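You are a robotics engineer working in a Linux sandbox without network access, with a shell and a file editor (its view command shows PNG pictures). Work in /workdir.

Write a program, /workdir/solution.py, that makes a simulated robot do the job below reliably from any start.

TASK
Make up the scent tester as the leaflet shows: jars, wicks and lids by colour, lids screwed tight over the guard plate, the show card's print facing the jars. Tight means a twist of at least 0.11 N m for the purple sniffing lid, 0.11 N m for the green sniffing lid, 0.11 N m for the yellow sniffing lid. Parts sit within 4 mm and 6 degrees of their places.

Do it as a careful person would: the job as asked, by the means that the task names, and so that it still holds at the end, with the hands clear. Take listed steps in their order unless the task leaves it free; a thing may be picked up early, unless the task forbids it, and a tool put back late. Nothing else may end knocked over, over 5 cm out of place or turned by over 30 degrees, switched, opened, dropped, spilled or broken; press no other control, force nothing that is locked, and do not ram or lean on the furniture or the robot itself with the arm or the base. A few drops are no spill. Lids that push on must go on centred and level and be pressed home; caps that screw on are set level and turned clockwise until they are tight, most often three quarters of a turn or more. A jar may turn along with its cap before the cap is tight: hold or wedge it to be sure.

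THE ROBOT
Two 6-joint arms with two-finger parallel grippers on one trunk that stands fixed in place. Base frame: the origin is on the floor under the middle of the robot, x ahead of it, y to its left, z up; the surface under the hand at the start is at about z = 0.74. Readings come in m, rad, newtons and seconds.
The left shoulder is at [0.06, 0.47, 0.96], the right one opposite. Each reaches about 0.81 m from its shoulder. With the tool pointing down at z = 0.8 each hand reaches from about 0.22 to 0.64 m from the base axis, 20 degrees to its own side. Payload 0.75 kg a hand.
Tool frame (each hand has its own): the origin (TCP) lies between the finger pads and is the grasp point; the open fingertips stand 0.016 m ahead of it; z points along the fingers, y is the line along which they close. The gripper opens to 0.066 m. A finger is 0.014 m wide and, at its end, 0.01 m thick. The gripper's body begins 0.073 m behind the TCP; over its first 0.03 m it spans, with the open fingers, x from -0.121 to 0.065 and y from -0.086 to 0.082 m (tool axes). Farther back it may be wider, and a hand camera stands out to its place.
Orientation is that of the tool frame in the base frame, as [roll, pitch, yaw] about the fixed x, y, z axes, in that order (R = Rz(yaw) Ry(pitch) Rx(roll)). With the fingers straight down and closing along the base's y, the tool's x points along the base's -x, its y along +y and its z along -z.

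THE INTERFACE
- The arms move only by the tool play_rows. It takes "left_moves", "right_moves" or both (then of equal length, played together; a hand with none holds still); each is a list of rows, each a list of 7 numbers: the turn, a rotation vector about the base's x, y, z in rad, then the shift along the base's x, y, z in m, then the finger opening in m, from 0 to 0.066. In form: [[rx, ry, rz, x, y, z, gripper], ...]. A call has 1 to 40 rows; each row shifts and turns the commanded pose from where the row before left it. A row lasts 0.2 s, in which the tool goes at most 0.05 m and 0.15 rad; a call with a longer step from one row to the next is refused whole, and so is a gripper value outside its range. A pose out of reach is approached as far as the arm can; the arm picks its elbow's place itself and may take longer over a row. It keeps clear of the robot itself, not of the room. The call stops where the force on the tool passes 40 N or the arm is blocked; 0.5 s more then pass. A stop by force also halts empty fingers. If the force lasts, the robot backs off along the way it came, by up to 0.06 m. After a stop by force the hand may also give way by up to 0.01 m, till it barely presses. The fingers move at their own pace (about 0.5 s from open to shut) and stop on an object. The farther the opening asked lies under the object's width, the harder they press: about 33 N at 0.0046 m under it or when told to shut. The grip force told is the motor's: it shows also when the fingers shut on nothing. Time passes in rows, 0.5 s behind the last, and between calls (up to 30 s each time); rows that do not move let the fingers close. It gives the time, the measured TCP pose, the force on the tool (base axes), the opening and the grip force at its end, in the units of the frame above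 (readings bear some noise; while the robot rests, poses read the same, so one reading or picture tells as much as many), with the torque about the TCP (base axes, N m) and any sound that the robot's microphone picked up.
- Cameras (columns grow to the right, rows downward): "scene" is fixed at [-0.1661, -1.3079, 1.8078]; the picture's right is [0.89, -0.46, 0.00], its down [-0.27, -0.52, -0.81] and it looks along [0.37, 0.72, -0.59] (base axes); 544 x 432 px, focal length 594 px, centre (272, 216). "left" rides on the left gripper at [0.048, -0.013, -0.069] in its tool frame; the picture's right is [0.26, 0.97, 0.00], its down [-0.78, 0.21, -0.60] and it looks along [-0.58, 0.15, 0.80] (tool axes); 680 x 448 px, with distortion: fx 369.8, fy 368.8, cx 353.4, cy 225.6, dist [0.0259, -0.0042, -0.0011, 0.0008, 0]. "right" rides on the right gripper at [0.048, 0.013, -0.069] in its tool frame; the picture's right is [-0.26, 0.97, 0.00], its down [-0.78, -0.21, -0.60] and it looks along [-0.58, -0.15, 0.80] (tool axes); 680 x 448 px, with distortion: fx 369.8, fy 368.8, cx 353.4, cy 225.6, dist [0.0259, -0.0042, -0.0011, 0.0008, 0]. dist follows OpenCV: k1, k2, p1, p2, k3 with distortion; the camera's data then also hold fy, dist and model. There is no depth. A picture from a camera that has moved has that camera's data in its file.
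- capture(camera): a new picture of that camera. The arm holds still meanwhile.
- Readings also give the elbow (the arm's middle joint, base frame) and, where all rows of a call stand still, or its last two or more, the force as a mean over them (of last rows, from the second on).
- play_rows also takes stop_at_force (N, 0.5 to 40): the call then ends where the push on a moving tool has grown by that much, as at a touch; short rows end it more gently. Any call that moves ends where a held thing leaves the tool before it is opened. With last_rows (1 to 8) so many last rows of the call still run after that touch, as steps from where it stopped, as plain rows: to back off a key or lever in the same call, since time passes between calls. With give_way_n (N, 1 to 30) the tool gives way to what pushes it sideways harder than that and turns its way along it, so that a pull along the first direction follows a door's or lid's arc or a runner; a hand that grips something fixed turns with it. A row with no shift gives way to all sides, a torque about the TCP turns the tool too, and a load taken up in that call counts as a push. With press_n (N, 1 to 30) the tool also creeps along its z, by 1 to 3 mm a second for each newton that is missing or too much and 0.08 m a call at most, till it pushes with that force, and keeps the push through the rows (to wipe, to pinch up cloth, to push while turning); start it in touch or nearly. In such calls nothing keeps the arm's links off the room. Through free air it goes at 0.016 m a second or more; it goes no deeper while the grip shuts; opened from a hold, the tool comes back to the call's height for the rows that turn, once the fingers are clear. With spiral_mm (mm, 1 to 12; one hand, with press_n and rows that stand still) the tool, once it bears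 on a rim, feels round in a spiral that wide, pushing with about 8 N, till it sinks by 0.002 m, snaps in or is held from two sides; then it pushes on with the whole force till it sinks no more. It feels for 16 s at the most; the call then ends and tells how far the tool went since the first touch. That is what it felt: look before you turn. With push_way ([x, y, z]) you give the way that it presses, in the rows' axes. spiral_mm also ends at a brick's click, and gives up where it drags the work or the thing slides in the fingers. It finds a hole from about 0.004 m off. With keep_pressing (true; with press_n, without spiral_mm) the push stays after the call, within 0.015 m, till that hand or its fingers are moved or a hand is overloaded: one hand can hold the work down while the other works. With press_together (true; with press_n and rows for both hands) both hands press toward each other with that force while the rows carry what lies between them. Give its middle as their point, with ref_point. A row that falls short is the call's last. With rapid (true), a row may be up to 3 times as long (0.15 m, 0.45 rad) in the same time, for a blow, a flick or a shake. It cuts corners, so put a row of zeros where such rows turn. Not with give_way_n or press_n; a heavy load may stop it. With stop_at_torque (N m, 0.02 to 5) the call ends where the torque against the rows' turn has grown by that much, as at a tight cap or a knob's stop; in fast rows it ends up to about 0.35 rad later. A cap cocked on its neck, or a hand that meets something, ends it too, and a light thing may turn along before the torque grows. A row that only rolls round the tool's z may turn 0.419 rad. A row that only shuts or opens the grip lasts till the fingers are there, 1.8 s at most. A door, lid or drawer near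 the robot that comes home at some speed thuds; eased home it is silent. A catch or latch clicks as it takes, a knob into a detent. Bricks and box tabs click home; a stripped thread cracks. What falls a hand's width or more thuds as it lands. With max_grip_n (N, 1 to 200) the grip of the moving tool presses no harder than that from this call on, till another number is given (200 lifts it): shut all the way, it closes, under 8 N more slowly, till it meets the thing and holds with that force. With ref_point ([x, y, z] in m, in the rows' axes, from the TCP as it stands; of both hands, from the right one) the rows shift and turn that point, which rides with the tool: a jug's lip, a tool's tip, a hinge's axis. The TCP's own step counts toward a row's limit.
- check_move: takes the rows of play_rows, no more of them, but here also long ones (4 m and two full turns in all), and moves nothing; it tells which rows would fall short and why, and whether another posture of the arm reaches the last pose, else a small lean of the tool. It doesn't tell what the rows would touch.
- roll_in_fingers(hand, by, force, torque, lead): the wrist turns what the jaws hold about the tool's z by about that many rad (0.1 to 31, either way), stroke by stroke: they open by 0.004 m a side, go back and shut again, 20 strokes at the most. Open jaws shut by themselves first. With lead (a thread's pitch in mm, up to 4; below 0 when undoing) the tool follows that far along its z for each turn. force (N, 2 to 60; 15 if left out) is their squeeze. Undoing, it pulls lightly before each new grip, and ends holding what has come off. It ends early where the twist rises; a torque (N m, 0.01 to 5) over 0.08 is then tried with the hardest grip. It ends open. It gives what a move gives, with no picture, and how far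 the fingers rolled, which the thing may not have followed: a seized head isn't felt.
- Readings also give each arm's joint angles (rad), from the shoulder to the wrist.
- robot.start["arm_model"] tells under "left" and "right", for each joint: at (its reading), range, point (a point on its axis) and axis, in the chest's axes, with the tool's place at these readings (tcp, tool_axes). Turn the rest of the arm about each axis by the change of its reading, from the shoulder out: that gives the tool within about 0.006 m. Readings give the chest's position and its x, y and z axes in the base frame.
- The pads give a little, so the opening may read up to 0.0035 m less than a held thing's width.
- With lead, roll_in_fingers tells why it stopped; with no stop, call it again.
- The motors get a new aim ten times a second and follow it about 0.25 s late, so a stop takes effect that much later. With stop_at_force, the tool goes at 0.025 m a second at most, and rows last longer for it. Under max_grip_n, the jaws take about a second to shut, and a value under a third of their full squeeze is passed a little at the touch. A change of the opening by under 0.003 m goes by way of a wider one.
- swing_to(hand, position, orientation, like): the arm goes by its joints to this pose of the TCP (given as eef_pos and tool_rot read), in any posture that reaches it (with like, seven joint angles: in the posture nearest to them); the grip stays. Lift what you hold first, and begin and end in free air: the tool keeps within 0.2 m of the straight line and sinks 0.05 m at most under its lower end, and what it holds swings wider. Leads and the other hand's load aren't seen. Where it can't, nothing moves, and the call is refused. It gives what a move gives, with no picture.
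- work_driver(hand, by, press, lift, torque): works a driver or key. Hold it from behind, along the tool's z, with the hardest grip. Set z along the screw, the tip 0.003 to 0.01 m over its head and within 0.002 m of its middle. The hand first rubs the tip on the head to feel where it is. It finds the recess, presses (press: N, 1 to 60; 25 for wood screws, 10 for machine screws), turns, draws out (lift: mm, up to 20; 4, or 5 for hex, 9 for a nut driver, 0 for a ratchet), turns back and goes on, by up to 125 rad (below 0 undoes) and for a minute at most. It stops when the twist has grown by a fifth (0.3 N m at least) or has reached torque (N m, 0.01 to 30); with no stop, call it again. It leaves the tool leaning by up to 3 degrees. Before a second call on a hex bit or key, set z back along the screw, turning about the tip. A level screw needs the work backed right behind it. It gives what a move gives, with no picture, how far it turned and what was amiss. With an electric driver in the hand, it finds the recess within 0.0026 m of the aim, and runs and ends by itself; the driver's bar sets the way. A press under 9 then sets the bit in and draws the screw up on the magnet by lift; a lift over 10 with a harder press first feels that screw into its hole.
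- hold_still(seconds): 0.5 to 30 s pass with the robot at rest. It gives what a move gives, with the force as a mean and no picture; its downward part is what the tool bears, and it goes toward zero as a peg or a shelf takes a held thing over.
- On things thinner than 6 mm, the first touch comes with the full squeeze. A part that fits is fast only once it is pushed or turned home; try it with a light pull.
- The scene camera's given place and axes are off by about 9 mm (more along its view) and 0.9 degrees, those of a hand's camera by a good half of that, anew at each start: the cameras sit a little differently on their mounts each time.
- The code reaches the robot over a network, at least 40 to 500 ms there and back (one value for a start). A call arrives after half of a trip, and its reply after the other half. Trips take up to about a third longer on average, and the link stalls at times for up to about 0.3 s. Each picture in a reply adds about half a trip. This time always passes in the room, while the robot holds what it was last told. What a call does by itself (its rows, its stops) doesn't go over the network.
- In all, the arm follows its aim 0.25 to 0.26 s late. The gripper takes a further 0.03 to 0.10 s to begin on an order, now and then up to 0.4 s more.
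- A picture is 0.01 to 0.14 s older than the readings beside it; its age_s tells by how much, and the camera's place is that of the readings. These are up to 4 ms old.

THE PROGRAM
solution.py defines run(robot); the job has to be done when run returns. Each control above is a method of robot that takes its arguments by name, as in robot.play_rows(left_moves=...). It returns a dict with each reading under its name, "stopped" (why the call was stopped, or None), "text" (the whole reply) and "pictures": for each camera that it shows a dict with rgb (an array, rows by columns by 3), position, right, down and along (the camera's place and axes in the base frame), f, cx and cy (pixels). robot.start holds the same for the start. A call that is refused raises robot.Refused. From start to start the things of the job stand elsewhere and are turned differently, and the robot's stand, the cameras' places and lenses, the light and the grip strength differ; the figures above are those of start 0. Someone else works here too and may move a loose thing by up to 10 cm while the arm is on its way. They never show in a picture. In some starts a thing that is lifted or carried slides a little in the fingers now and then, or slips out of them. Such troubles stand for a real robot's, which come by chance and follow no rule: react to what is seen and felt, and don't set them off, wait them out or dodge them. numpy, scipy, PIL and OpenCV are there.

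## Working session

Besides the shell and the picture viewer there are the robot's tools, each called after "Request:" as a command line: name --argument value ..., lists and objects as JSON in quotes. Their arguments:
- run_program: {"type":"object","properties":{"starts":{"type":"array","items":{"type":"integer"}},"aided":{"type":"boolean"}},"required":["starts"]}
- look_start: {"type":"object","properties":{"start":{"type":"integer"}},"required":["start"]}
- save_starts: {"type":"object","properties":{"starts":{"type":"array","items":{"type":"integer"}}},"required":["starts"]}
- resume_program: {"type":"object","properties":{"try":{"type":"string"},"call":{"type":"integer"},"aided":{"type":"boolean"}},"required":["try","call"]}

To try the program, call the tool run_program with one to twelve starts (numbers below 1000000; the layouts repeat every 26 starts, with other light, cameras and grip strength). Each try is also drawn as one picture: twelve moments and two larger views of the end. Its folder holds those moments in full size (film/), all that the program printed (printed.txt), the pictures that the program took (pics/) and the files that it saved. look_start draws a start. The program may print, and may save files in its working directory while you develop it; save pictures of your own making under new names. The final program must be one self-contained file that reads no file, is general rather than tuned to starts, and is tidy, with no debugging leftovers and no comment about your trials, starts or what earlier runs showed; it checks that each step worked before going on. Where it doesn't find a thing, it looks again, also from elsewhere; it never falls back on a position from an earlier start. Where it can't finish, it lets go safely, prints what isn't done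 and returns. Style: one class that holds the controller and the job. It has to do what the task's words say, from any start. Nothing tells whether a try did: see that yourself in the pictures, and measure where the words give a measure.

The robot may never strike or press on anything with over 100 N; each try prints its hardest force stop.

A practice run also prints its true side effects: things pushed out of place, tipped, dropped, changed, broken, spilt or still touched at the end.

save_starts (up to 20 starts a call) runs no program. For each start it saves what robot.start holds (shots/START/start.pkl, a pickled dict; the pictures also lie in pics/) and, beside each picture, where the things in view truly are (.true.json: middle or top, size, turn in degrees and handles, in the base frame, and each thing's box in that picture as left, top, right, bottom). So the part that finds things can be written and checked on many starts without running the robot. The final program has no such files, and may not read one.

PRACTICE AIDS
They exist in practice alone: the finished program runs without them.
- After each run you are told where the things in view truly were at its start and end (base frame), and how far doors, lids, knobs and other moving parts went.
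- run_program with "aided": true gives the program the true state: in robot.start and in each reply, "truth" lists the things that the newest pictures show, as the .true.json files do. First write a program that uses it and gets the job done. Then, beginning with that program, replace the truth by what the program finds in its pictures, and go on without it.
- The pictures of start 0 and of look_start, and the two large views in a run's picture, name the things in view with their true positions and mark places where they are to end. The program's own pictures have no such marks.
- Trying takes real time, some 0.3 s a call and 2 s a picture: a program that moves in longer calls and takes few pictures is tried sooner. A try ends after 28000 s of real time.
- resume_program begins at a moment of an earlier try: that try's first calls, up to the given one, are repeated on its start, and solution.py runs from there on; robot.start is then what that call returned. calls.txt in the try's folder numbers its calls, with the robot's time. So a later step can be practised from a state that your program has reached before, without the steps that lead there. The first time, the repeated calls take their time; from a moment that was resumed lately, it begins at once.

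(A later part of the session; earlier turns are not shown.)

```bash
cd /workdir/dev; cat src/h_handle.py
```

```text
    # ------------------------------------------------------------ handling

    def goal(self, part):
        """Where a part is let go."""
        return self.base.pose @ part.home @ shift(z=part.drop)

    def is_home(self, part):
        """Tells whether a part sits in its place; a lid may still have to be screwed down."""
        if part.seat is None:
            return False
        errors = difference(part.seat, part.home @ part.shape.alike)
        error = errors[abs(errors[:, 2]).argmin()]
        askew = norm(error[:2] if part.shape.symmetry == ROUND else error[:3])
        height = error[5] - np.clip(error[5], 0, part.drop if part.kind == "lid" else 0)
        return norm(error[3:5]) < 3.5 * MM and abs(height) < 3 * MM and (askew < 5.5 * DEG or part.kind == "wick")

    def take_hold(self, hand, thing, grip, width):
        arm = self.arms[hand]
        if not self.holder_of(thing):
            thing.origin = thing.pose
        arm.held, arm.grip, arm.gripped = thing, grip, min(arm.opening, width - MM)
        thing.seat, thing.missed_at, thing.misses, thing.turned, thing.tight = None, None, 0, 0.0, False

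    def grasp(self, hand, thing, grasp):
        """Goes to a thing, measuring it on the way, and shuts the fingers on it."""
        arm, table = self.arms[hand], thing.grasps
        pinch, planned = (0, 0, PINCH), thing.pose
        spread = (OTHER_EYE if self.holder_of(thing) else RELEASED if thing.seat is not None
                  else IN_HOLDER if thing.kind == "card" else NEAR)
        arm.width = OPEN
        self.travel(hand, backed_off(thing.pose @ table.pick[grasp]))
        for distance in (0.022, 0.0):
            view = self.look(hand)
            self.sight(thing, view, spread)
            self.watch(view)
            if norm(difference(thing.pose, planned) * (1, 1, 1, 15, 15, 15)) > 0.15:
                raise RuntimeError(f"the {thing.name} has moved")
            arm.width = table.opening[grasp]
            goal = backed_off(thing.pose @ table.pick[grasp], distance)
            self.slide(hand, backed_off(goal, MM))
            self.settle(hand, goal, pinch, 1.2 * MM, 2 * MM + distance / 10, 3)
        self.fingers(hand, 0.0)
        if not -4.5 * MM < arm.opening - table.width[grasp] < 4 * MM or arm.opening < 0.5 * MM:
            raise RuntimeError(f"the fingers did not shut on the {thing.name}")
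        self.take_hold(hand, thing, inv(table.held[grasp]), table.width[grasp])

    def lift(self, hand):
        """Lifts what the hand has taken hold of, and sees how it hangs."""
        self.slide(hand, shift(z=0.06 if self.arms[hand].held.kind == "card" else 0.035) @ self.tool(hand))
        if self.droop(hand) > 0.02:
            self.travel(hand, shift(z=self.droop(hand) - 0.01) @ self.tool(hand))
        self.measure_held(hand, [self.look(hand)])

    def pick(self, hand, thing, grasp):
        """Takes a thing up; if that fails, the grasp stays on record, so that another one is preferred."""
        thing.tried.append(thing.pose @ thing.grasps.pick[grasp])
        self.park(OTHER[hand])
        self.grasp(hand, thing, grasp)
        self.lift(hand)
        thing.tried.clear()

    def release(self, hand):
        """Lets go and draws back."""
        arm = self.arms[hand]
        self.relax(hand)
        arm.held = None
        self.fingers(hand, min(arm.opening + (0.009 if 0.005 < arm.opening < 0.012 else 0.016), OPEN))
        self.withdraw(hand)

    def withdraw(self, hand):
        """Draws the hand back, by a way that the other hand leaves free, and opens it."""
        tool, other = self.tool(hand), cKDTree(self.hand_cloud(OTHER[hand]))
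        ways = [backed_off(tool, np.array([[0.008], [0.018], [0.033], [BACK_OFF]]), rise) for rise in (1, 0.4, 0)]
        way = max(ways, key=lambda way: min(other.query(apply(way, hand_points(OPEN)[:, :3]))[0].min(), 0.03))
        self.follow(hand, self.joints_for(hand, way), 0.012)
        self.fingers(hand, OPEN)

    def set_down(self, hand, place):
        """Lets the held thing go at a place; where the hand can't do so, at a free one, or else where it came from."""
        arm, thing, hold = self.arms[hand], self.arms[hand].held, self.present_hold(hand)
        places, cramped = self.free_places(thing)
        order = np.argsort(cramped + self.strain(hand, places[:, None] @ hold.tools[0]).min(1))
        for place in [place, *places[order[:40]]]:
            costs = self.holding_costs(thing, place, hold)[0]
            if np.isfinite(costs.min()):
                place = place @ thing.shape.alike[costs.argmin()]
                break
        else:
            place = thing.origin
            if joint_margin(self.joints_for(hand, place @ inv(arm.grip))) < -0.06:
                raise RuntimeError(f"there is no room to set the {thing.name} down")
        self.park(OTHER[hand])
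        self.travel(hand, shift(z=0.03) @ place @ inv(arm.grip))
        view = self.look(hand)
        self.watch(view)
        with suppress(RuntimeError):
            self.measure_held(hand, [view])
        home = place @ inv(arm.grip)
        self.settle(hand, shift(z=1.5 * HOVER) @ home, arm.grip[:3, 3], 2 * MM)
        self.slide(hand, shift(z=-0.003) @ home, pace=0.005, free=False)
        rested = shift(*thing.pose[:2, 3] - place[:2, 3]) @ place
        self.release(hand)
        thing.pose = rested
        self.sight(thing, self.look(hand))

    def hand_over(self, hand, plan):
        """Passes the held thing to the other hand, which first has a look at it."""
        thing, taker = self.arms[hand].held, OTHER[hand]
        self.park(taker)
        self.travel(hand, plan.stop @ inv(self.arms[hand].grip))
        self.travel(taker, self.plan_onlooker(taker, thing))
        views = [self.look(hand), self.look(taker)]
        self.measure_held(hand, views)
        self.sight(thing, views[1], OTHER_EYE)
        if self.shared_room(thing, self.tool(hand), thing.pose @ thing.grasps.pick[plan.taker]) < 0.006:
            raise RuntimeError(f"the {thing.name} hangs so that the hands would meet")
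        self.grasp(taker, thing, plan.taker)
        self.release(hand)
        self.park(hand)
        self.measure_held(taker, [self.look(taker)])

    def line_up(self, hand, spin, hover):
        """Holds the thing over its place, measuring both anew till they agree. Gives the tool's pose at home.

        The holding hand sees the card edge-on, so the other one looks on, while the card is well clear of the slot."""
        arm, thing = self.arms[hand], self.arms[hand].held
        for _ in range(4):
            view, grip = self.look(hand), arm.grip
            self.sight(self.base, view)
            if thing.kind != "card":
                self.measure_held(hand, [view])
            elif hover > HOVER:
                self.measure_held(hand, [view, self.second_view(OTHER[hand])])
            else:
                self.sight(thing, view, ACROSS_FINGERS)
            if norm(difference(arm.grip, grip)[:3]) > 8 * DEG:
                raise RuntimeError(f"the {thing.name} has swung in the fingers")
            home = self.goal(thing) @ spin @ inv(arm.grip)
            above = shift(z=thing.guide + hover) @ home
            error = self.error(hand, above, arm.grip[:3, 3])
            if norm(error[3:]) > 0.025:
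                self.slide(hand, above)
            precision = 1.5 if hover > HOVER else 1.0 if thing.kind in ("jar", "wick") else 0.65
            self.settle(hand, above, arm.grip[:3, 3], precision * MM, tries=5)
            if norm(error[3:5]) < hover / 4 and abs(error[5]) < 0.7 * hover and norm(error[:3]) < 1.5 * DEG:
                break
        return home

    def height_over(self, hand, home):
        return -self.error(hand, home, self.arms[hand].grip[:3, 3])[5]

    def jiggle(self, hand, home):
        """Circles the foot of a held thing that bears on a rim, while its aim goes a little deeper and toward home."""
        arm = self.arms[hand]
        x, y, _ = 1.5 * self.error(hand, home, arm.grip[:3, 3])[3:].clip(-2 * MM, 2 * MM)
        slope = self.slopes(hand, arm.joints, arm.grip[:3, 3]) / LEEWAY[:, None]
        change = np.linalg.solve(slope.T @ slope + np.diag(JOINT_STRIDE ** -2.0), slope.T @ ((0, 0, 0, x, y, -1.3 * MM) / LEEWAY))
        share = np.linspace(0, 1, 21)[1:, None]
        swings = np.sin(2 * np.pi * (share * (2.5, 0, 0, 0, 2.5, 1.5) + (0, 0, 0, 0, 0.25, 0))) * JIGGLE
        self.play(hand, arm.aim + np.minimum(2 * share, 1) * change + np.sqrt(np.sin(np.pi * share).clip(0)) * swings, rest=1)

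    def sink(self, hand, home, height, limit):
        """Lowers the held thing gently toward a height over home; tells whether it gets under limit."""
        self.slide(hand, shift(z=height) @ home, pace=0.005, free=False)
        for _ in range(3):
            if self.height_over(hand, home) > limit:
                self.jiggle(hand, home)
        return self.height_over(hand, home) <= limit

    def lower(self, hand, home):
        """Sinks the held thing into its place, and starts a lid on its thread; tells whether it got there."""
        thing = self.arms[hand].held
        entries = {"lid": [(3.5, 2.2)], "card": [(3.5, 2.2), (8, 5)]}.get(thing.kind, [(6, 3.3), (10, 6)])
        if not all(self.sink(hand, home, thing.guide - depth * MM, thing.guide - least * MM) for depth, least in entries):
            return False
        if thing.kind == "lid":
            self.sink(hand, home, -MM, 3 * MM)
            turns = about(self.goal(thing)[:3, 3], turn("z", np.linspace(0, -0.5, 5)[1:]))
            self.follow(hand, self.joints_for(hand, shift(z=-2 * MM) @ turns @ home), free=False)
            thing.turned = 0.5
            return True
        return (self.sink(hand, home, -2 * MM, 4 * MM)
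                and (self.height_over(hand, home) < 2 * MM or self.sink(hand, home, -6 * MM, 2.5 * MM)))

    def fit_in(self, hand):
        """Sets the held part in its place, lets go and checks that it sits there."""
        arm, thing = self.arms[hand], self.arms[hand].held
        spin = thing.shape.alike[self.placing_costs(thing, self.present_hold(hand)).argmin()]
        self.park(OTHER[hand])
        self.travel(hand, shift(z=thing.guide + 2.5 * HOVER + self.droop(hand)) @ self.goal(thing) @ spin @ inv(arm.grip))
        if thing.kind == "card":
            self.travel(OTHER[hand], self.plan_onlooker(OTHER[hand], thing, self.droop(hand)))
            self.line_up(hand, spin, 2.5 * HOVER)
        thing.misses += 1
        home = self.line_up(hand, spin, HOVER)
        if not self.lower(hand, home):
            self.slide(hand, shift(z=thing.guide + HOVER - self.height_over(hand, home)) @ self.tool(hand))
            raise RuntimeError(f"the {thing.name} won't go into its place")
        self.release(hand)
        thing.seat = thing.home @ shift(z=thing.drop if thing.kind == "lid" else 0) @ spin
        self.check_seat(OTHER[hand] if thing.kind == "card" else hand, thing)

    def check_seat(self, hand, part, spread=RELEASED):
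        """Makes sure that a part sits in its place. Of a lid, the height is measured as well."""
        self.put(self.base, self.base.pose)
        view, seat = self.look(hand), part.seat
        self.sight(self.base, view, OTHER_EYE if part.kind == "card" else NEAR)
        if part.kind == "lid" or self.fit(part, [view], part.pose, SEATED).share < 0.75:
            self.sight(part, view, spread)
        if not self.is_home(part):
            raise RuntimeError(f"the {part.name} doesn't sit right")
        if part.kind != "lid":
            self.put(part, self.base.pose @ seat)

    # ------------------------------------------------------------ screwing

    def wrist_torque(self, hand):
        """The torque against a clockwise turn, as the last joint's motor feels it."""
        return -np.dot(self.reply[hand + "_moment"], self.tool(hand)[:3, 2])

    def along_thread(self, lid, stroke, way):
        """The tool poses of a stroke as the lid sinks (way 1) or rises (way -1) on its thread."""
        turned = np.clip(lid.turned + way * 0.1 * np.arange(len(stroke)), 0, 4 * np.pi)
        x, y, z = self.goal(lid)[:3, 3]
        return shift(x, y, z - turned / (2 * np.pi) * THREAD_PITCH * MM) @ stroke[::way]

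    def grip_lid(self, hand, lid, tool, force):
        arm = self.arms[hand]
        arm.width = 0.056
        if norm(self.error(hand, tool)[3:]) > 0.008:
            self.slide(hand, backed_off(tool, MM))
        self.settle(hand, tool, (0, 0, PINCH), 1.0 * MM, 1.5 * MM)
        self.fingers(hand, 0.0, force)
        if abs(arm.opening - lid.grasps.width[0]) > 3 * MM:
            raise RuntimeError(f"the fingers did not shut on the {lid.name}")

    def wind_back(self, hand, tools):
        """Lets go of a lid and goes back through the tool poses that have turned it."""
        self.relax(hand)
        self.fingers(hand, 0.056)
        if len(tools):
            self.follow(hand, self.joints_for(hand, shift(z=2 * MM) @ tools[::-1]))

    def screw(self, lid):
        """Turns a lid clockwise, stroke by stroke, till two fresh holds in a row meet the twist of a tight lid."""
        hand, stroke = self.plan_stroke(lid)
        firm = 0
        self.park(OTHER[hand])
        self.travel(hand, backed_off(shift(*lid.pose[:3, 3]) @ stroke[0], 0.03))
        while firm < 2 and lid.turned < 4 * 2 * np.pi:
            self.check_seat(hand, lid, ON_THREAD)
            tools = self.along_thread(lid, stroke, 1)
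            self.grip_lid(hand, lid, tools[0], LID_GRIP + np.clip(2 * (lid.turned - 4.5 * np.pi), 0, 12))
            done, met = 0, False
            while done < len(tools) - 1 and not met:
                part = tools[done + 1:done + (2 if firm and done < 6 else 4 if lid.turned > 3.5 * np.pi else 10)]
                self.follow(hand, self.joints_for(hand, shift(z=-MM) @ part), free=False)
                done, lid.turned, met = done + len(part), lid.turned + 0.1 * len(part), self.wrist_torque(hand) > TIGHT
            firm = firm + 1 if met else 0
            self.wind_back(hand, tools[:done if firm < 2 else 0])
        self.withdraw(hand)
        self.check_seat(hand, lid, ON_THREAD)
        lid.tight = firm == 2 and lid.seat[2, 3] < (THREAD_END + 2.5) * MM
        if not lid.tight:
            self.unscrew(lid)
            raise RuntimeError(f"the {lid.name} has not run down tight on its thread")

    def unscrew(self, lid):
        """Turns a lid back off its thread and lifts it, so that it can be set on anew."""
        hand, stroke = self.plan_stroke(lid)
        lid.turned = min(lid.turned, 4.5 * np.pi)
        self.park(OTHER[hand])
        self.travel(hand, backed_off(shift(*lid.pose[:3, 3]) @ stroke[-1], 0.03))
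        while True:
            self.sight(self.base, self.look(hand))
            tools = self.along_thread(lid, stroke, -1)
            self.grip_lid(hand, lid, tools[0], FULL_GRIP)
            self.follow(hand, self.joints_for(hand, shift(z=2 * MM) @ tools[1:]), free=False)
            lid.turned -= 0.1 * (len(tools) - 1)
            if lid.turned < -0.5:
                break
            self.wind_back(hand, tools[:-1])
        self.take_hold(hand, lid, inv(tools[-1]) @ self.goal(lid), lid.grasps.width[0])
        self.lift(hand)

    # ------------------------------------------------------------ the job

    def is_done(self, part):
        return self.is_home(part) and (part.tight or part.kind != "lid")

    def advance(self, part):
        """Takes the next step toward a part's being done."""
        if self.unsurveyed or self.base.pose is None or part.pose is None:
            self.survey()
            if part.pose is None or self.base.pose is None:
                raise RuntimeError(f"the {(part if part.pose is None else self.base).name} is nowhere to be seen")
        elif self.is_home(part):
            self.screw(part)
        elif part.turned and part.seat is not None and norm((part.seat - part.home)[:2, 3]) < 6 * MM:
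            self.unscrew(part)
        else:
            self.carry(part)

    def carry(self, part):
        """Takes the next step of a part's way to its place."""
        plan, holder = self.plan(part), self.holder_of(part)
        if np.isinf(plan.cost):
            self.unsurveyed = True
            if holder:
                self.set_down(holder, part.origin)
            raise RuntimeError(f"no way was found to take the {part.name} to its place")
        if not holder:
            self.pick(plan.hand, part, plan.grasp)
        elif plan.stop is None:
            self.fit_in(holder)
        elif plan.taker is None:
            self.set_down(holder, plan.stop)
        else:
            self.hand_over(holder, plan)

    def recover(self):
        """After a hitch: notes what has left the fingers, and gets the hands clear of the things."""
        for hand, arm in self.arms.items():
            if self.has_lost_hold(hand):
                arm.held.missed_at, arm.held.pose = arm.held.pose[:2, 3], None
                arm.held, self.unsurveyed = None, True
            if arm.held and self.tool(hand)[2, 3] < 0.95:
                self.slide(hand, shift(z=0.03) @ self.tool(hand))
            elif not arm.held and self.tool(hand)[2, 3] < 0.95:
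                self.release(hand)
            elif not arm.held and arm.width < OPEN:
                self.fingers(hand, OPEN)

    def persist(self, step, finished, patience):
        """Repeats a step till finished says so, recovering from so many hitches at most; tells whether it came to that."""
        for _ in range(3 * patience):
            if finished() or patience == 0:
                break
            try:
                if self.shaken:
                    self.shaken = False
                    self.recover()
                step()
            except (RuntimeError, self.robot.Refused) as hitch:
                print(f"Hitch: {hitch}.")
                patience, self.shaken = patience - 1, True
        return finished()

    def retire(self, hand):
        if self.arms[hand].held:
            self.set_down(hand, self.arms[hand].held.origin)
        self.park(hand)

    def run(self):
        ready = self.persist(self.calibrate, lambda: self.calibrated, 3)
        for part in self.parts:
            ready = ready and self.persist(partial(self.advance, part), partial(self.is_done, part), 10)
        for hand in HANDS:
            self.persist(partial(self.retire, hand), partial(self.is_parked, hand), 3)
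        undone = [part.name for part in self.parts if not self.is_done(part)]
        print("Not done: " + ", ".join(undone) + "." if undone else "The scent tester is made up.")


def run(robot):
    ScentTester(robot).run()
```

```bash
cd /workdir/dev; cat src/a_geom.py src/b_shapes.py | head -480
```

```text
"""Makes up the scent tester: jars, wicks, guard plate, lids and show card.

Both arms first calibrate themselves on the tester base. Every part is then found, picked,
measured in the fingers, set in its place and checked by the two hand cameras.
Lengths are in metres, angles in radians, poses are 4 x 4 matrices in the base frame.
"""
from contextlib import suppress
from functools import lru_cache, partial
from itertools import product
from types import SimpleNamespace as Record

import cv2
import numpy as np
from scipy.ndimage import gaussian_filter1d
from scipy.spatial import ConvexHull, cKDTree
from scipy.spatial.transform import Rotation

MM = 0.001
DEG = np.pi / 180
TABLE = 0.74
HANDS = ("left", "right")
OTHER = {"left": "right", "right": "left"}
OPEN = 0.066
BACK_OFF = 0.05     # the straight way of the tool to a thing and from it
HOVER = 0.008       # how far over its place a thing is lined up
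DETOUR = 2.0        # the cost of a change of grasp on a thing's way
BLIND = 5.0         # the cost of a grasp that hides the base from the hand's camera
FULL_GRIP = 200     # N; no limit
LID_GRIP = 15       # N; the fingers slip on a tight lid well before its thread is harmed
TIGHT = 0.3         # N m at the wrist: the 0.11 that is asked, the wrist's own friction and a margin
UP = np.array([0.0, 0.0, 1.0])
inv = np.linalg.inv
norm = np.linalg.norm


# ---------------------------------------------------------------- poses

def shift(x=0.0, y=0.0, z=0.0):
    """Translation; like turn, it takes arrays and then gives a stack of poses."""
    xyz = np.stack(np.broadcast_arrays(x, y, z), -1)
    pose = np.tile(np.eye(4), xyz.shape[:-1] + (1, 1))
    pose[..., :3, 3] = xyz
    return pose


def turn(axis, angle):
    i, j = {"x": (1, 2), "y": (2, 0), "z": (0, 1)}[axis]
    pose = np.tile(np.eye(4), np.shape(angle) + (1, 1))
    pose[..., i, i] = pose[..., j, j] = np.cos(angle)
    pose[..., j, i] = np.sin(angle)
    pose[..., i, j] = -np.sin(angle)
    return pose


def motion(step):
    """Pose from a rotation vector and a translation."""
    pose = shift(*np.moveaxis(step[..., 3:], -1, 0))
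    pose[..., :3, :3] = Rotation.from_rotvec(step[..., :3].reshape(-1, 3)).as_matrix().reshape(*step.shape[:-1], 3, 3)
    return pose


def as_step(pose):
    vector = Rotation.from_matrix(pose[..., :3, :3].reshape(-1, 3, 3)).as_rotvec().reshape(*pose.shape[:-2], 3)
    return np.concatenate([vector, pose[..., :3, 3]], -1)


def difference(goal, pose):
    """Turn and shift, in base axes, that lead from pose to goal."""
    step = as_step(goal @ inv(pose))
    step[..., 3:] = goal[..., :3, 3] - pose[..., :3, 3]
    return step


def stepped(pose, step):
    """The pose that a turn and shift, in base axes, lead to."""
    result = motion(step) @ pose
    result[..., :3, 3] = pose[..., :3, 3] + step[..., 3:]
    return result


def apply(pose, points):
    return np.asarray(points) @ np.swapaxes(pose[..., :3, :3], -1, -2) + pose[..., None, :3, 3]


def heading(pose):
    return np.arctan2(-pose[0, 1], pose[1, 1])


def footing(pose, height=None):
    """The upright frame at a pose's origin, or at another height."""
    return shift(*pose[:2, 3], pose[2, 3] if height is None else height) @ turn("z", heading(pose))


def about(point, pose):
    """A motion that is carried out about a point, in base axes."""
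    return shift(*point) @ pose @ shift(*-np.asarray(point))


def grid(*axes):
    return [a.ravel() for a in np.meshgrid(*axes, indexing="ij")]


def pointing_down(azimuth, tilt):
    """Tool orientation with the camera looking along azimuth and the fingers tilted that way."""
    return turn("z", azimuth) @ turn("y", np.pi - np.asarray(tilt))


def backed_off(tool, distance=BACK_OFF, rise=1.0):
    """The tool drawn back from its work, along its fingers and upward."""
    way = rise * UP - tool[..., :3, 2]
    return shift(*np.moveaxis(distance * way / norm(way, axis=-1, keepdims=True), -1, 0)) @ tool


# ---------------------------------------------------------------- the arms

SIDE = {"left": 1.0, "right": -1.0}
UPPER_ARM, ELBOW_BEND = np.hypot(0.3, 0.06), np.arctan2(0.06, 0.3)
FOREARM, HAND_LENGTH = 0.3, 0.1997
JOINT_LOW = np.array([-2.1, -1.66, ELBOW_BEND + 0.32, -2.1, 0.19, -2.96])
JOINT_HIGH = np.array([2.1, 1.2, 2.76, 2.1, 2.16, 2.96])
JOINT_EASE = np.array([1.2, 1.5, 3, 5, 5.5, 5.5]) * 1e-3  # smaller moves need less lead
JOINT_STILL = np.array([1.2, 4, 3, 2, 1.5, 4]) * 1e-3     # moves too small to be worth making
JOINT_STRIDE = np.array([8, 4, 8, 12, 15, 20]) * 1e-3     # the size of an easy correction
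JIGGLE = np.array([8, 0, 0, 0, 13, 20]) * 1e-3            # swings that circle the tool by about 2 mm
LEEWAY = np.array([10, 10, 5, 0.3, 0.3, 1]) * 1e-3        # errors of the tool that weigh alike
BIAS_LIMIT = np.array([0.02] * 3 + [0.008] * 3)           # how far a command may be trimmed
CALIBRATION_SPREAD = np.array([0.01] * 3 + [0.005] * 3 + [0.04] * 6 + [0.02] * 3 + [0.007] * 3)
SIGHTING_NOISE = np.array([0.002] * 3 + [0.0003] * 3)


def shoulder(hand):
    return shift(0.06, 0.47 * SIDE[hand], 0.96)


def parking(hand):
    return shift(0.25, 0.42 * SIDE[hand], 1.02) @ pointing_down(0, 0)


def forward(hand, joints):
    """Tool pose relative to the shoulder."""
    q, s = np.moveaxis(joints, -1, 0), -SIDE[hand]
    return (turn("z", s * q[0]) @ turn("y", q[1] + ELBOW_BEND) @ shift(z=UPPER_ARM)
            @ turn("y", q[2] - ELBOW_BEND) @ shift(z=FOREARM) @ turn("z", s * q[3])
            @ turn("y", q[4]) @ turn("z", s * q[5]) @ shift(z=HAND_LENGTH))


def inverse(hand, pose, bend=0.0):
    """Joints for a tool pose relative to the shoulder; out of reach, the elbow comes out with no more than this bend."""
    s = -SIDE[hand]
    x, y, z = np.moveaxis(pose[..., :3, 3] - HAND_LENGTH * pose[..., :3, 2], -1, 0)
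    cosine = (x * x + y * y + z * z - UPPER_ARM ** 2 - FOREARM ** 2) / (2 * UPPER_ARM * FOREARM)
    elbow, waist = np.arccos(np.clip(cosine, -1, np.cos(bend))), np.arctan2(y, x)
    lean = np.arctan2(np.hypot(x, y), z) - np.arctan2(FOREARM * np.sin(elbow), UPPER_ARM + FOREARM * np.cos(elbow))
    wrist = turn("y", -lean - elbow) @ turn("z", -waist) @ pose
    return np.stack([s * waist, lean - ELBOW_BEND, elbow + ELBOW_BEND,
                     s * np.arctan2(wrist[..., 1, 2], wrist[..., 0, 2]), np.arccos(np.clip(wrist[..., 2, 2], -1, 1)),
                     s * np.arctan2(wrist[..., 2, 1], -wrist[..., 2, 0])], -1)


def limited(hand, joints, margin):
    """Joints that keep a margin from their limits. A tool too far out is drawn toward the shoulder, turned as it was."""
    low, high = JOINT_LOW + margin, JOINT_HIGH - margin
    drawn_in = inverse(hand, forward(hand, joints), low[2] - ELBOW_BEND)
    return np.clip(np.where(joints[..., 2:3] < low[2], drawn_in, joints), low, high)


def lags(joints):
    """How far the joints rest from their aims: by a sag, and by friction's play either way of it."""
    _, lean, elbow, _, wrist, _ = joints
    load = UPPER_ARM * np.sin(lean + ELBOW_BEND) + FOREARM * np.sin(lean + elbow) + 0.06 * np.sin(lean + elbow + wrist)
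    return np.array([[0.5, 61.5 * load - 5, 6.5, -0.5, 1.5, 0.5], [3, 32.5 * load + 5, 5, 2.5, 4.5, 5]]) * 1e-3


def aimed(mount, orientation, target, distance):
    """Tool pose in which the camera sees a target at a distance, just clear of the fingertips."""
    sight = mount @ turn("x", 0.2) @ shift(z=distance)
    return shift(*target) @ shift(*np.moveaxis(-(orientation @ sight)[..., :3, 3], -1, 0)) @ orientation


def joint_margin(joints):
    return np.minimum(joints - JOINT_LOW, JOINT_HIGH - joints).min(-1)


def azimuth_from(hand, point):
    return np.arctan2(*(point - shoulder(hand)[:3, 3])[1::-1])


def read_tool(reply, hand):
    pose = shift(*reply[hand + "_eef_pos"])
    pose[:3, :3] = Rotation.from_euler("xyz", reply[hand + "_tool_rot"]).as_matrix()
    return pose


def read_camera(picture):
    pose = shift(*picture["position"])
    axes = np.array([picture["right"], picture["down"], picture["along"]]).T
    pose[:3, :3] = Rotation.from_matrix(axes).as_matrix()
    return pose


# ---------------------------------------------------------------- shapes (sizes in mm, origin under the middle)

COLOURS = ("purple", "green", "yellow")
POCKET_X = dict(zip(COLOURS, (-66, 0, 66)))
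POCKET_Y, POCKET_FLOOR, BASE_TOP = -10, 11.7, 28
SLOT_Y, SLOT_FLOOR = 58, 12
JAR_SHOULDER, JAR_TOP, JAR_BORE = 43, 60.8, 11.4
RIM = POCKET_FLOOR + JAR_TOP
THREAD_START, THREAD_END, THREAD_PITCH = 66.7, 61, 2.8
CARD_IN_HOLDER = 6
ROUND = 24      # the symmetry that stands for a round thing


def ring(half_x, half_y, z, corner=0.0, middle=(0, 0)):
    """Counter-clockwise corners of a rounded rectangle."""
    arc = np.linspace(0, np.pi / 2, 8 if corner > 5 else 3 if corner else 1)
    points = [(middle[0] + sx * (half_x - corner) + corner * np.cos(a + k * np.pi / 2),
               middle[1] + sy * (half_y - corner) + corner * np.sin(a + k * np.pi / 2), z)
              for k, (sx, sy) in enumerate([(1, 1), (-1, 1), (-1, -1), (1, -1)]) for a in arc]
    return np.array(points) * MM


def block(half_x, half_y, low, high, corner=0.0, bevel=0.0, place=np.eye(4)):
    """An upright rounded box or cylinder, with its corners and bounding planes."""
    inner = max(corner - bevel, 0.0)
    corners = apply(place, np.vstack([ring(half_x, half_y, z, corner) for z in (low + bevel, high - bevel)]
                                     + [ring(half_x - bevel, half_y - bevel, z, inner) for z in (low, high)]))
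    corners = np.unique(corners.round(7), axis=0)
    hull = ConvexHull(corners)
    return Record(corners=corners, hull=hull, planes=np.unique(hull.equations.round(5), axis=0), corner=corner * MM,
                  frame=inv(place @ shift(z=(low + high) / 2 * MM)), half=np.array([half_x, half_y, (high - low) / 2]) * MM)


def edge(start, end, inward, front, back, colour, piece=0):
    """Samples of an edge that shows to an eye before the plane front and behind the plane back.

    Its colour, or else the brighter side, lies inward."""
    length = norm(end - start)
    count = int(length / 0.003) + 1 if length > 0.0015 else 0
    return [(start + (end - start) * (k + 0.5) / count, (end - start) / length, inward, front, back, colour, piece)
            for k in range(count)]


def outline(pieces, colour):
    samples = []
    for index, piece in enumerate(pieces):
        hull = piece.hull
        for face, (corners, neighbours) in enumerate(zip(hull.simplices, hull.neighbors)):
            for k, other in enumerate(neighbours):
                front, back = hull.equations[[face, other], :3]
                if front @ back < 0.9999:
                    samples += edge(*hull.points[np.delete(corners, k)], -front - back, front, back, colour, index)
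    return samples


def border(points, colour, inside=True, slopes=(-9, 9), piece=0):
    """Edges of a level ring; each shows while the eye lies outward of it by a slope within slopes."""
    samples = []
    for start, end in zip(points, np.roll(points, -1, 0)):
        outward = np.cross(end - start, UP) / max(norm(end - start), 1e-9)
        samples += edge(start, end, -outward if inside else outward,
                        outward - slopes[0] * UP, outward - slopes[1] * UP, colour, piece)
    return samples


def probes(colour, weight, xs, ys, zs):
    """Points that should (weight above 0) or should not show a colour."""
    return colour, weight, np.stack(grid(xs, ys, zs), -1) * MM


def filling(pieces, colour):
    """Probes just under the surface of a plainly coloured thing."""
    points = []
    for piece in pieces:
        half, corner = piece.half / MM - 2, max(piece.corner / MM - 2, 0)
        points += [apply(inv(piece.frame), ring(*half[:2], z, corner)[::4 if corner > 5 else 1]) for z in (-half[2], 0, half[2])]
    return [(colour, 1.0, np.vstack(points))]


def shape(pieces, edges=(), fill=(), symmetry=1, cell=8, face=None):
    """symmetry: how many turns about z look alike; cell: the step of a coarse search; face: the side to look at."""
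    names = ("point", "tangent", "inward", "front", "back", "colour", "piece")
    edges = Record(**{name: np.array(column) for name, column in zip(names, zip(*edges))})
    corners = np.vstack([piece.corners for piece in pieces])
    return Record(pieces=pieces, edges=edges, fill=fill, symmetry=symmetry, cell=cell * MM, face=face, corners=corners,
                  alike=turn("z", np.arange(symmetry) * 2 * np.pi / symmetry))


def base_shape():
    rim = ring(99, 65, BASE_TOP)
    edges = border(rim, "pale", slopes=(-9, 0)) + border(ring(98.5, 64.5, BASE_TOP), "bright", slopes=(0.3, 9))
    edges += border(ring(82, 3.05, BASE_TOP, middle=(0, SLOT_Y)), "bright", False, (0.9, 9))
    edges += border(ring(81, 2, 26.4, middle=(0, SLOT_Y)), "bright", False, (-9, 0.3))
    fill = [probes("pale", 1.5, (-90, -33, 33, 90), (-35, 5, 45), [BASE_TOP]),
            probes("pale", -0.4, (-70, 0, 70), (-95, 95), [14]), probes("pale", -0.4, (-125, 125), (-40, 0, 40), [14])]
    for colour, x in POCKET_X.items():
        middle = (x, POCKET_Y)
        edges += border(ring(27, 9, BASE_TOP, middle=(x, -53)), colour)
        edges += border(ring(22.5, 22.5, BASE_TOP, middle=middle), "bright", False, (1.2, 9))
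        edges += border(ring(20.6, 20.6, 25.8, middle=middle), "bright", False, (0.05, 0.6))
        edges += border(ring(20.6, 20.6, 25.8, middle=middle), "bright", False, (-9, -0.25))
        edges += border(ring(20.6, 20.6, POCKET_FLOOR, middle=middle), "bright", True, (-2, -0.25))
        fill.append(probes(colour, 1.0, (x - 21, x - 7, x + 7, x + 21), (-57, -49), [BASE_TOP]))
    return shape([block(99, 65, 0, BASE_TOP)], edges, fill)


def jar_shape(colour):
    pieces = [block(20, 20, 0, JAR_SHOULDER, 1.6, 0.5), block(14.7, 14.7, JAR_SHOULDER, JAR_TOP, 14.7, 0.3)]
    bore = border(ring(JAR_BORE, JAR_BORE, JAR_TOP, JAR_BORE), "plain", False, piece=1)
    return shape(pieces, outline(pieces, colour) + bore, filling(pieces, colour), 4, 7)


def round_shape(colour, radius, height, bevel):
    pieces = [block(radius, radius, 0, height, radius, bevel)]
    return shape(pieces, outline(pieces, colour), filling(pieces, colour), ROUND, 4)


def plate_shape():
    edges = border(ring(95, 24.5, 14), "plain")
    for x in POCKET_X.values():
        edges += border(ring(16, 16, 14, 16, (x, 0)), "plain", False)
    fill = [probes("grey", 1.0, (-89, -42, -24, 24, 42, 89), (-18, 0, 18), [14]),
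            probes("grey", -0.5, (-70, -62, -4, 4, 62, 70), (-4, 4), [14]),
            probes("grey", -0.3, (-80, -40, 0, 40, 80), (-32, 32), [14]), probes("grey", -0.2, (-103, 103), (-12, 12), [14])]
    return shape([block(95, 24.5, 0, 14)], edges, fill, 2, face=UP)


def card_shape():
    """The print faces -y; the back is blank and the rim is white."""
    ahead = np.array([0, -1.0, 0])
    front = np.array([(-80, -1.5, 110), (-80, -1.5, 0), (80, -1.5, 0), (80, -1.5, 110), (-80, -1.5, 110)]) * MM
    back = front - 3 * MM * ahead
    edges = edge(*front[3:], -ahead, UP, ahead, "bright") + edge(*back[3:], ahead, UP, -UP, "bright")
    for corners, normal, colour in ((front, ahead, "teal"), (back[:4], -ahead, "blank")):
        for start, end in zip(corners, corners[1:]):
            edges += edge(start, end, np.cross(ahead, end - start), normal, -normal, colour)
    fill = [probes("teal", 1.0, (-75, -40, 0, 40, 75), [0], (25, 50, 105)),
            probes("teal", -0.3, (-87, 87), [0], (30, 65, 100)), probes("teal", -0.3, (-60, 0, 60), [0], (10, 117))]
    return shape([block(80, 1.5, 0, 110)], edges, fill, face=ahead)


def leaflet_shape():
    """A board that leans back, toward +y, from its foot."""
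    lean = turn("x", -30 * DEG)
    along = (-205, -195, -180, -100, 0, 100, 180, 195, 205)
    colour, weight, face = probes("pale", 1.0, along, [0], (8, 16, 26))
    fill = [(colour, weight, apply(lean, face)), probes("table", 1.0, along, (-6, -14), [0]),
            probes("table", 0.3, (-218, 218), (-6, 3), [0])]
    pieces = [block(210, 1.5, 0, 305, place=lean)]
    return shape(pieces, outline(pieces, "plain"), fill)


def neighbour_shape():
    """The room that the next work place takes up, toward +y: its goods and its own leaflet."""
    return shape([block(300, 200, 0, 65, place=shift(y=0.2)),
                  block(1.5, 200, 0, 305, place=shift(0.18, 0.25) @ turn("y", 30 * DEG))])


# Cuts through a finger: z, half width, inner and outer face beyond half the opening.
FINGER = [(17, 6, 0.3, 2.7), (-41, 22, 5, 24), (-47, 28, 5, 24.5), (-52, 30, 6, 25), (-72, 24, 7, 25)]
# Boxes of the gripper's body as x, y and z ranges: rail, camera, spare camera, its stalk, wrist.
BODY = [(-38, 30, -78, 78, -108, -72), (28, 65, -26, 26, -96, -68), (-121, -76, -33, 33, -138, -94),
        (-76, -25, -20, 20, -138, -112), (-34, 30, -36, 36, -225, -108)]


def finger_corners(opening):
    cuts = [[np.array([(sx * width, side * (opening / 2 / MM + y), z) for sx in (-1, 1) for y in faces]) * MM
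             for z, width, *faces in FINGER] for side in (-1, 1)]
    return [np.vstack(pair) for finger in cuts for pair in zip(finger, finger[1:])]


def body_corners():
    return [np.stack(grid(box[0:2], box[2:4], box[4:6]), -1) * MM for box in BODY]


@lru_cache(maxsize=None)
def hand_points(opening):
    """Points all over the hand, each with the room that it needs beyond its own place."""
    cuts = [[np.interp(-z, [-cut[0] for cut in FINGER], column) for column in zip(*FINGER)]
            for z in (17, 8, -3, -15, -28, -41, -52, -70)]
    points = [(sx * width, side * (opening / 2 / MM + y), z, max(0, -z / 20))
              for z, width, *faces in cuts for y in faces for sx in (-1, 0, 1) for side in (-1, 1)]
    for box in BODY:
        axes = [np.linspace(low, high, int((high - low) / 26) + 2) for low, high in zip(box[::2], box[1::2])]
        points += list(zip(*grid(*axes, [6])))
    return np.array(points) * MM


def clearance(points, pose, pieces):
    """Distance of points from a thing, below 0 inside it."""
    distance = np.inf
    for piece in pieces:
        local = abs(apply(piece.frame @ inv(pose), points)) - piece.half
        flat = local[..., :2] + piece.corner
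        side = norm(np.maximum(flat, 0), axis=-1) + np.minimum(flat.max(-1), 0) - piece.corner
        outside = np.hypot(np.maximum(side, 0), np.maximum(local[..., 2], 0))
        distance = np.minimum(distance, outside + np.minimum(np.maximum(side, local[..., 2]), 0))
    return distance


def pierces(eye, points, piece, limit, margin):
    """Which rays from the eye, followed up to limit times the way to their points, pass within a margin of a piece."""
    start = piece.planes[:, :3] @ eye + piece.planes[:, 3] - margin
    closing = (eye - points) @ piece.planes[:, :3].T
    cut = start / np.where(abs(closing) < 1e-9, 1e-9, closing)
    enter = np.where(closing > -1e-9, cut, 0).max(1)
    return np.maximum(enter, 0) < np.where(closing <= -1e-9, cut, limit).min(1, initial=limit)


# ---------------------------------------------------------------- the things and the ways to hold them

PINCH = 11 * MM     # how far ahead of the TCP the pads bear
TILTS = np.arange(-30, 53, 7.5) * DEG


def grasps(form, z, width, opening, xs=(0,), y=0, azimuths=(0,), cost=0.0, skews=(0,), easy_skew=5, easy_x=60, lying=False):
    """Tool poses, in a thing's frame, that pinch it at a place from above, as it stands or as it lies on its side.

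    Grasps of one family are the same but for the thing's symmetry, or for a skew of the fingers
    that the thing gives in to when it is lifted."""
    copy, x, azimuth, tilt, skew = grid(range(form.symmetry), xs, azimuths, TILTS, skews)
    lift = 3 * abs(np.sin(tilt)) + (opening / 2 - 4) * abs(np.sin(skew * DEG)) * (1 if z < 12 else 0.6 * lying)
    place = form.alike[copy] @ shift(x * MM, y * MM, z * MM) @ turn("y", -np.pi / 2 * lying) @ shift(z=lift * MM)
    hand = pointing_down(azimuth * DEG, tilt) @ shift(z=-PINCH)
    room = clearance(apply(place @ hand, np.vstack(body_corners()) * (1, 0, 1)), np.eye(4), form.pieces).min(1)
    return dict(pick=place @ turn("x", skew * DEG) @ hand, held=place @ hand,
                family=np.c_[x, 0 * x + y, 0 * x + z, azimuth, tilt], square=skew == 0,
                cost=np.where(room > 3 * MM, cost + (tilt / 0.55) ** 2 + (x / easy_x) ** 2 + (skew / easy_skew) ** 2, np.inf),
                width=np.full(len(x), width * MM), opening=np.full(len(x), opening * MM))


def make_things():
    """All things by name; the parts stand in the order of the leaflet."""
    things = {}

    def add(name, colour, form, holds=(), home=(0, 0, 0), meets=0, let_go=None, rests=(np.eye(4),)):
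        """home: where a part ends on the base; meets, let_go: its height as it first touches there, and as it is let go.

        rests: the ways in which it may lie on the table."""
        sets = [grasps(form, **hold) for hold in holds]
        table = Record(**{key: np.concatenate([one[key] for one in sets]) for key in sets[0]}) if sets else None
        if sets:
            table.family = np.unique(table.family, axis=0, return_inverse=True)[1].ravel()
            squares = np.flatnonzero(table.square)
            table.members = squares[np.argsort(table.family[squares], kind="stable")].reshape(-1, form.symmetry)
        let_go = let_go or home[2]
        things[name] = Record(name=name, kind=name.split()[-1], colour=colour, shape=form, grasps=table, rests=rests,
                              home=shift(*np.array(home) * MM), drop=(let_go - home[2]) * MM, guide=(meets - let_go) * MM,
                              pose=None, seat=None, origin=None, missed_at=None, tried=[], misses=0, turned=0.0, tight=False)

    def toppled(radius, height):
        return np.eye(4), shift(z=radius * MM) @ turn("y", np.pi / 2) @ shift(z=-height / 2 * MM)
    add("base", "pale", base_shape())
    add("leaflet", "pale", leaflet_shape())
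    add("holder", "wood", shape([block(90, 30, 0, 6), block(86, 9, 6, 24)]))
    add("trunk", None, shape([block(160, 750, 0, 130)]))
    things["trunk"].pose = shift(z=TABLE)
    for hand in HANDS:
        add(hand + " neighbour", None, neighbour_shape())
    for colour, x in POCKET_X.items():
        holds = [dict(z=29, width=40, opening=54), dict(z=52, width=29.4, opening=46, azimuths=range(0, 90, 15), cost=2.5),
                 dict(z=27, width=40, opening=62, azimuths=(0, 180), cost=3.0, skews=range(-30, 31, 10), easy_skew=15, lying=True)]
        add(colour + " jar", colour, jar_shape(colour), holds, (x, POCKET_Y, POCKET_FLOOR), BASE_TOP, rests=toppled(20, JAR_TOP))
    for colour, x in POCKET_X.items():
        holds = [dict(z=37, width=19, opening=36), dict(z=24, width=19, opening=27, xs=[-3], azimuths=(0, 180), cost=3.0, lying=True)]
        add(colour + " wick", colour, round_shape(colour, 9.5, 42.4, 1), holds, (x, POCKET_Y, 27.2), RIM, RIM - 27, toppled(9.5, 42.4))
    holds = [dict(z=9.5, width=49, opening=64, xs=range(-45, 46, 15)),
             dict(z=9, width=8.5, opening=19, xs=(-66, 0, 66), y=20.2, azimuths=(0, 180), cost=1.0, skews=range(-30, 1, 5), easy_skew=25)]
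    add("plate", "grey", plate_shape(), holds, (0, POCKET_Y, 45), RIM - 9.6)
    for colour, x in POCKET_X.items():
        holds = [dict(z=9.5, width=39, opening=54)]
        add(colour + " lid", colour, round_shape(colour, 19.3, 15.8, 0.3), holds, (x, POCKET_Y, THREAD_END), RIM + 1, THREAD_START)
    holds = [dict(z=91, width=3, opening=24, xs=range(-66, 67, 11), azimuths=(0, 180), skews=range(-12, 13, 3), easy_x=28)]
    add("card", "teal", card_shape(), holds, (0, SLOT_Y, SLOT_FLOOR), BASE_TOP, rests=[shift(z=CARD_IN_HOLDER * MM)])
    return things
```

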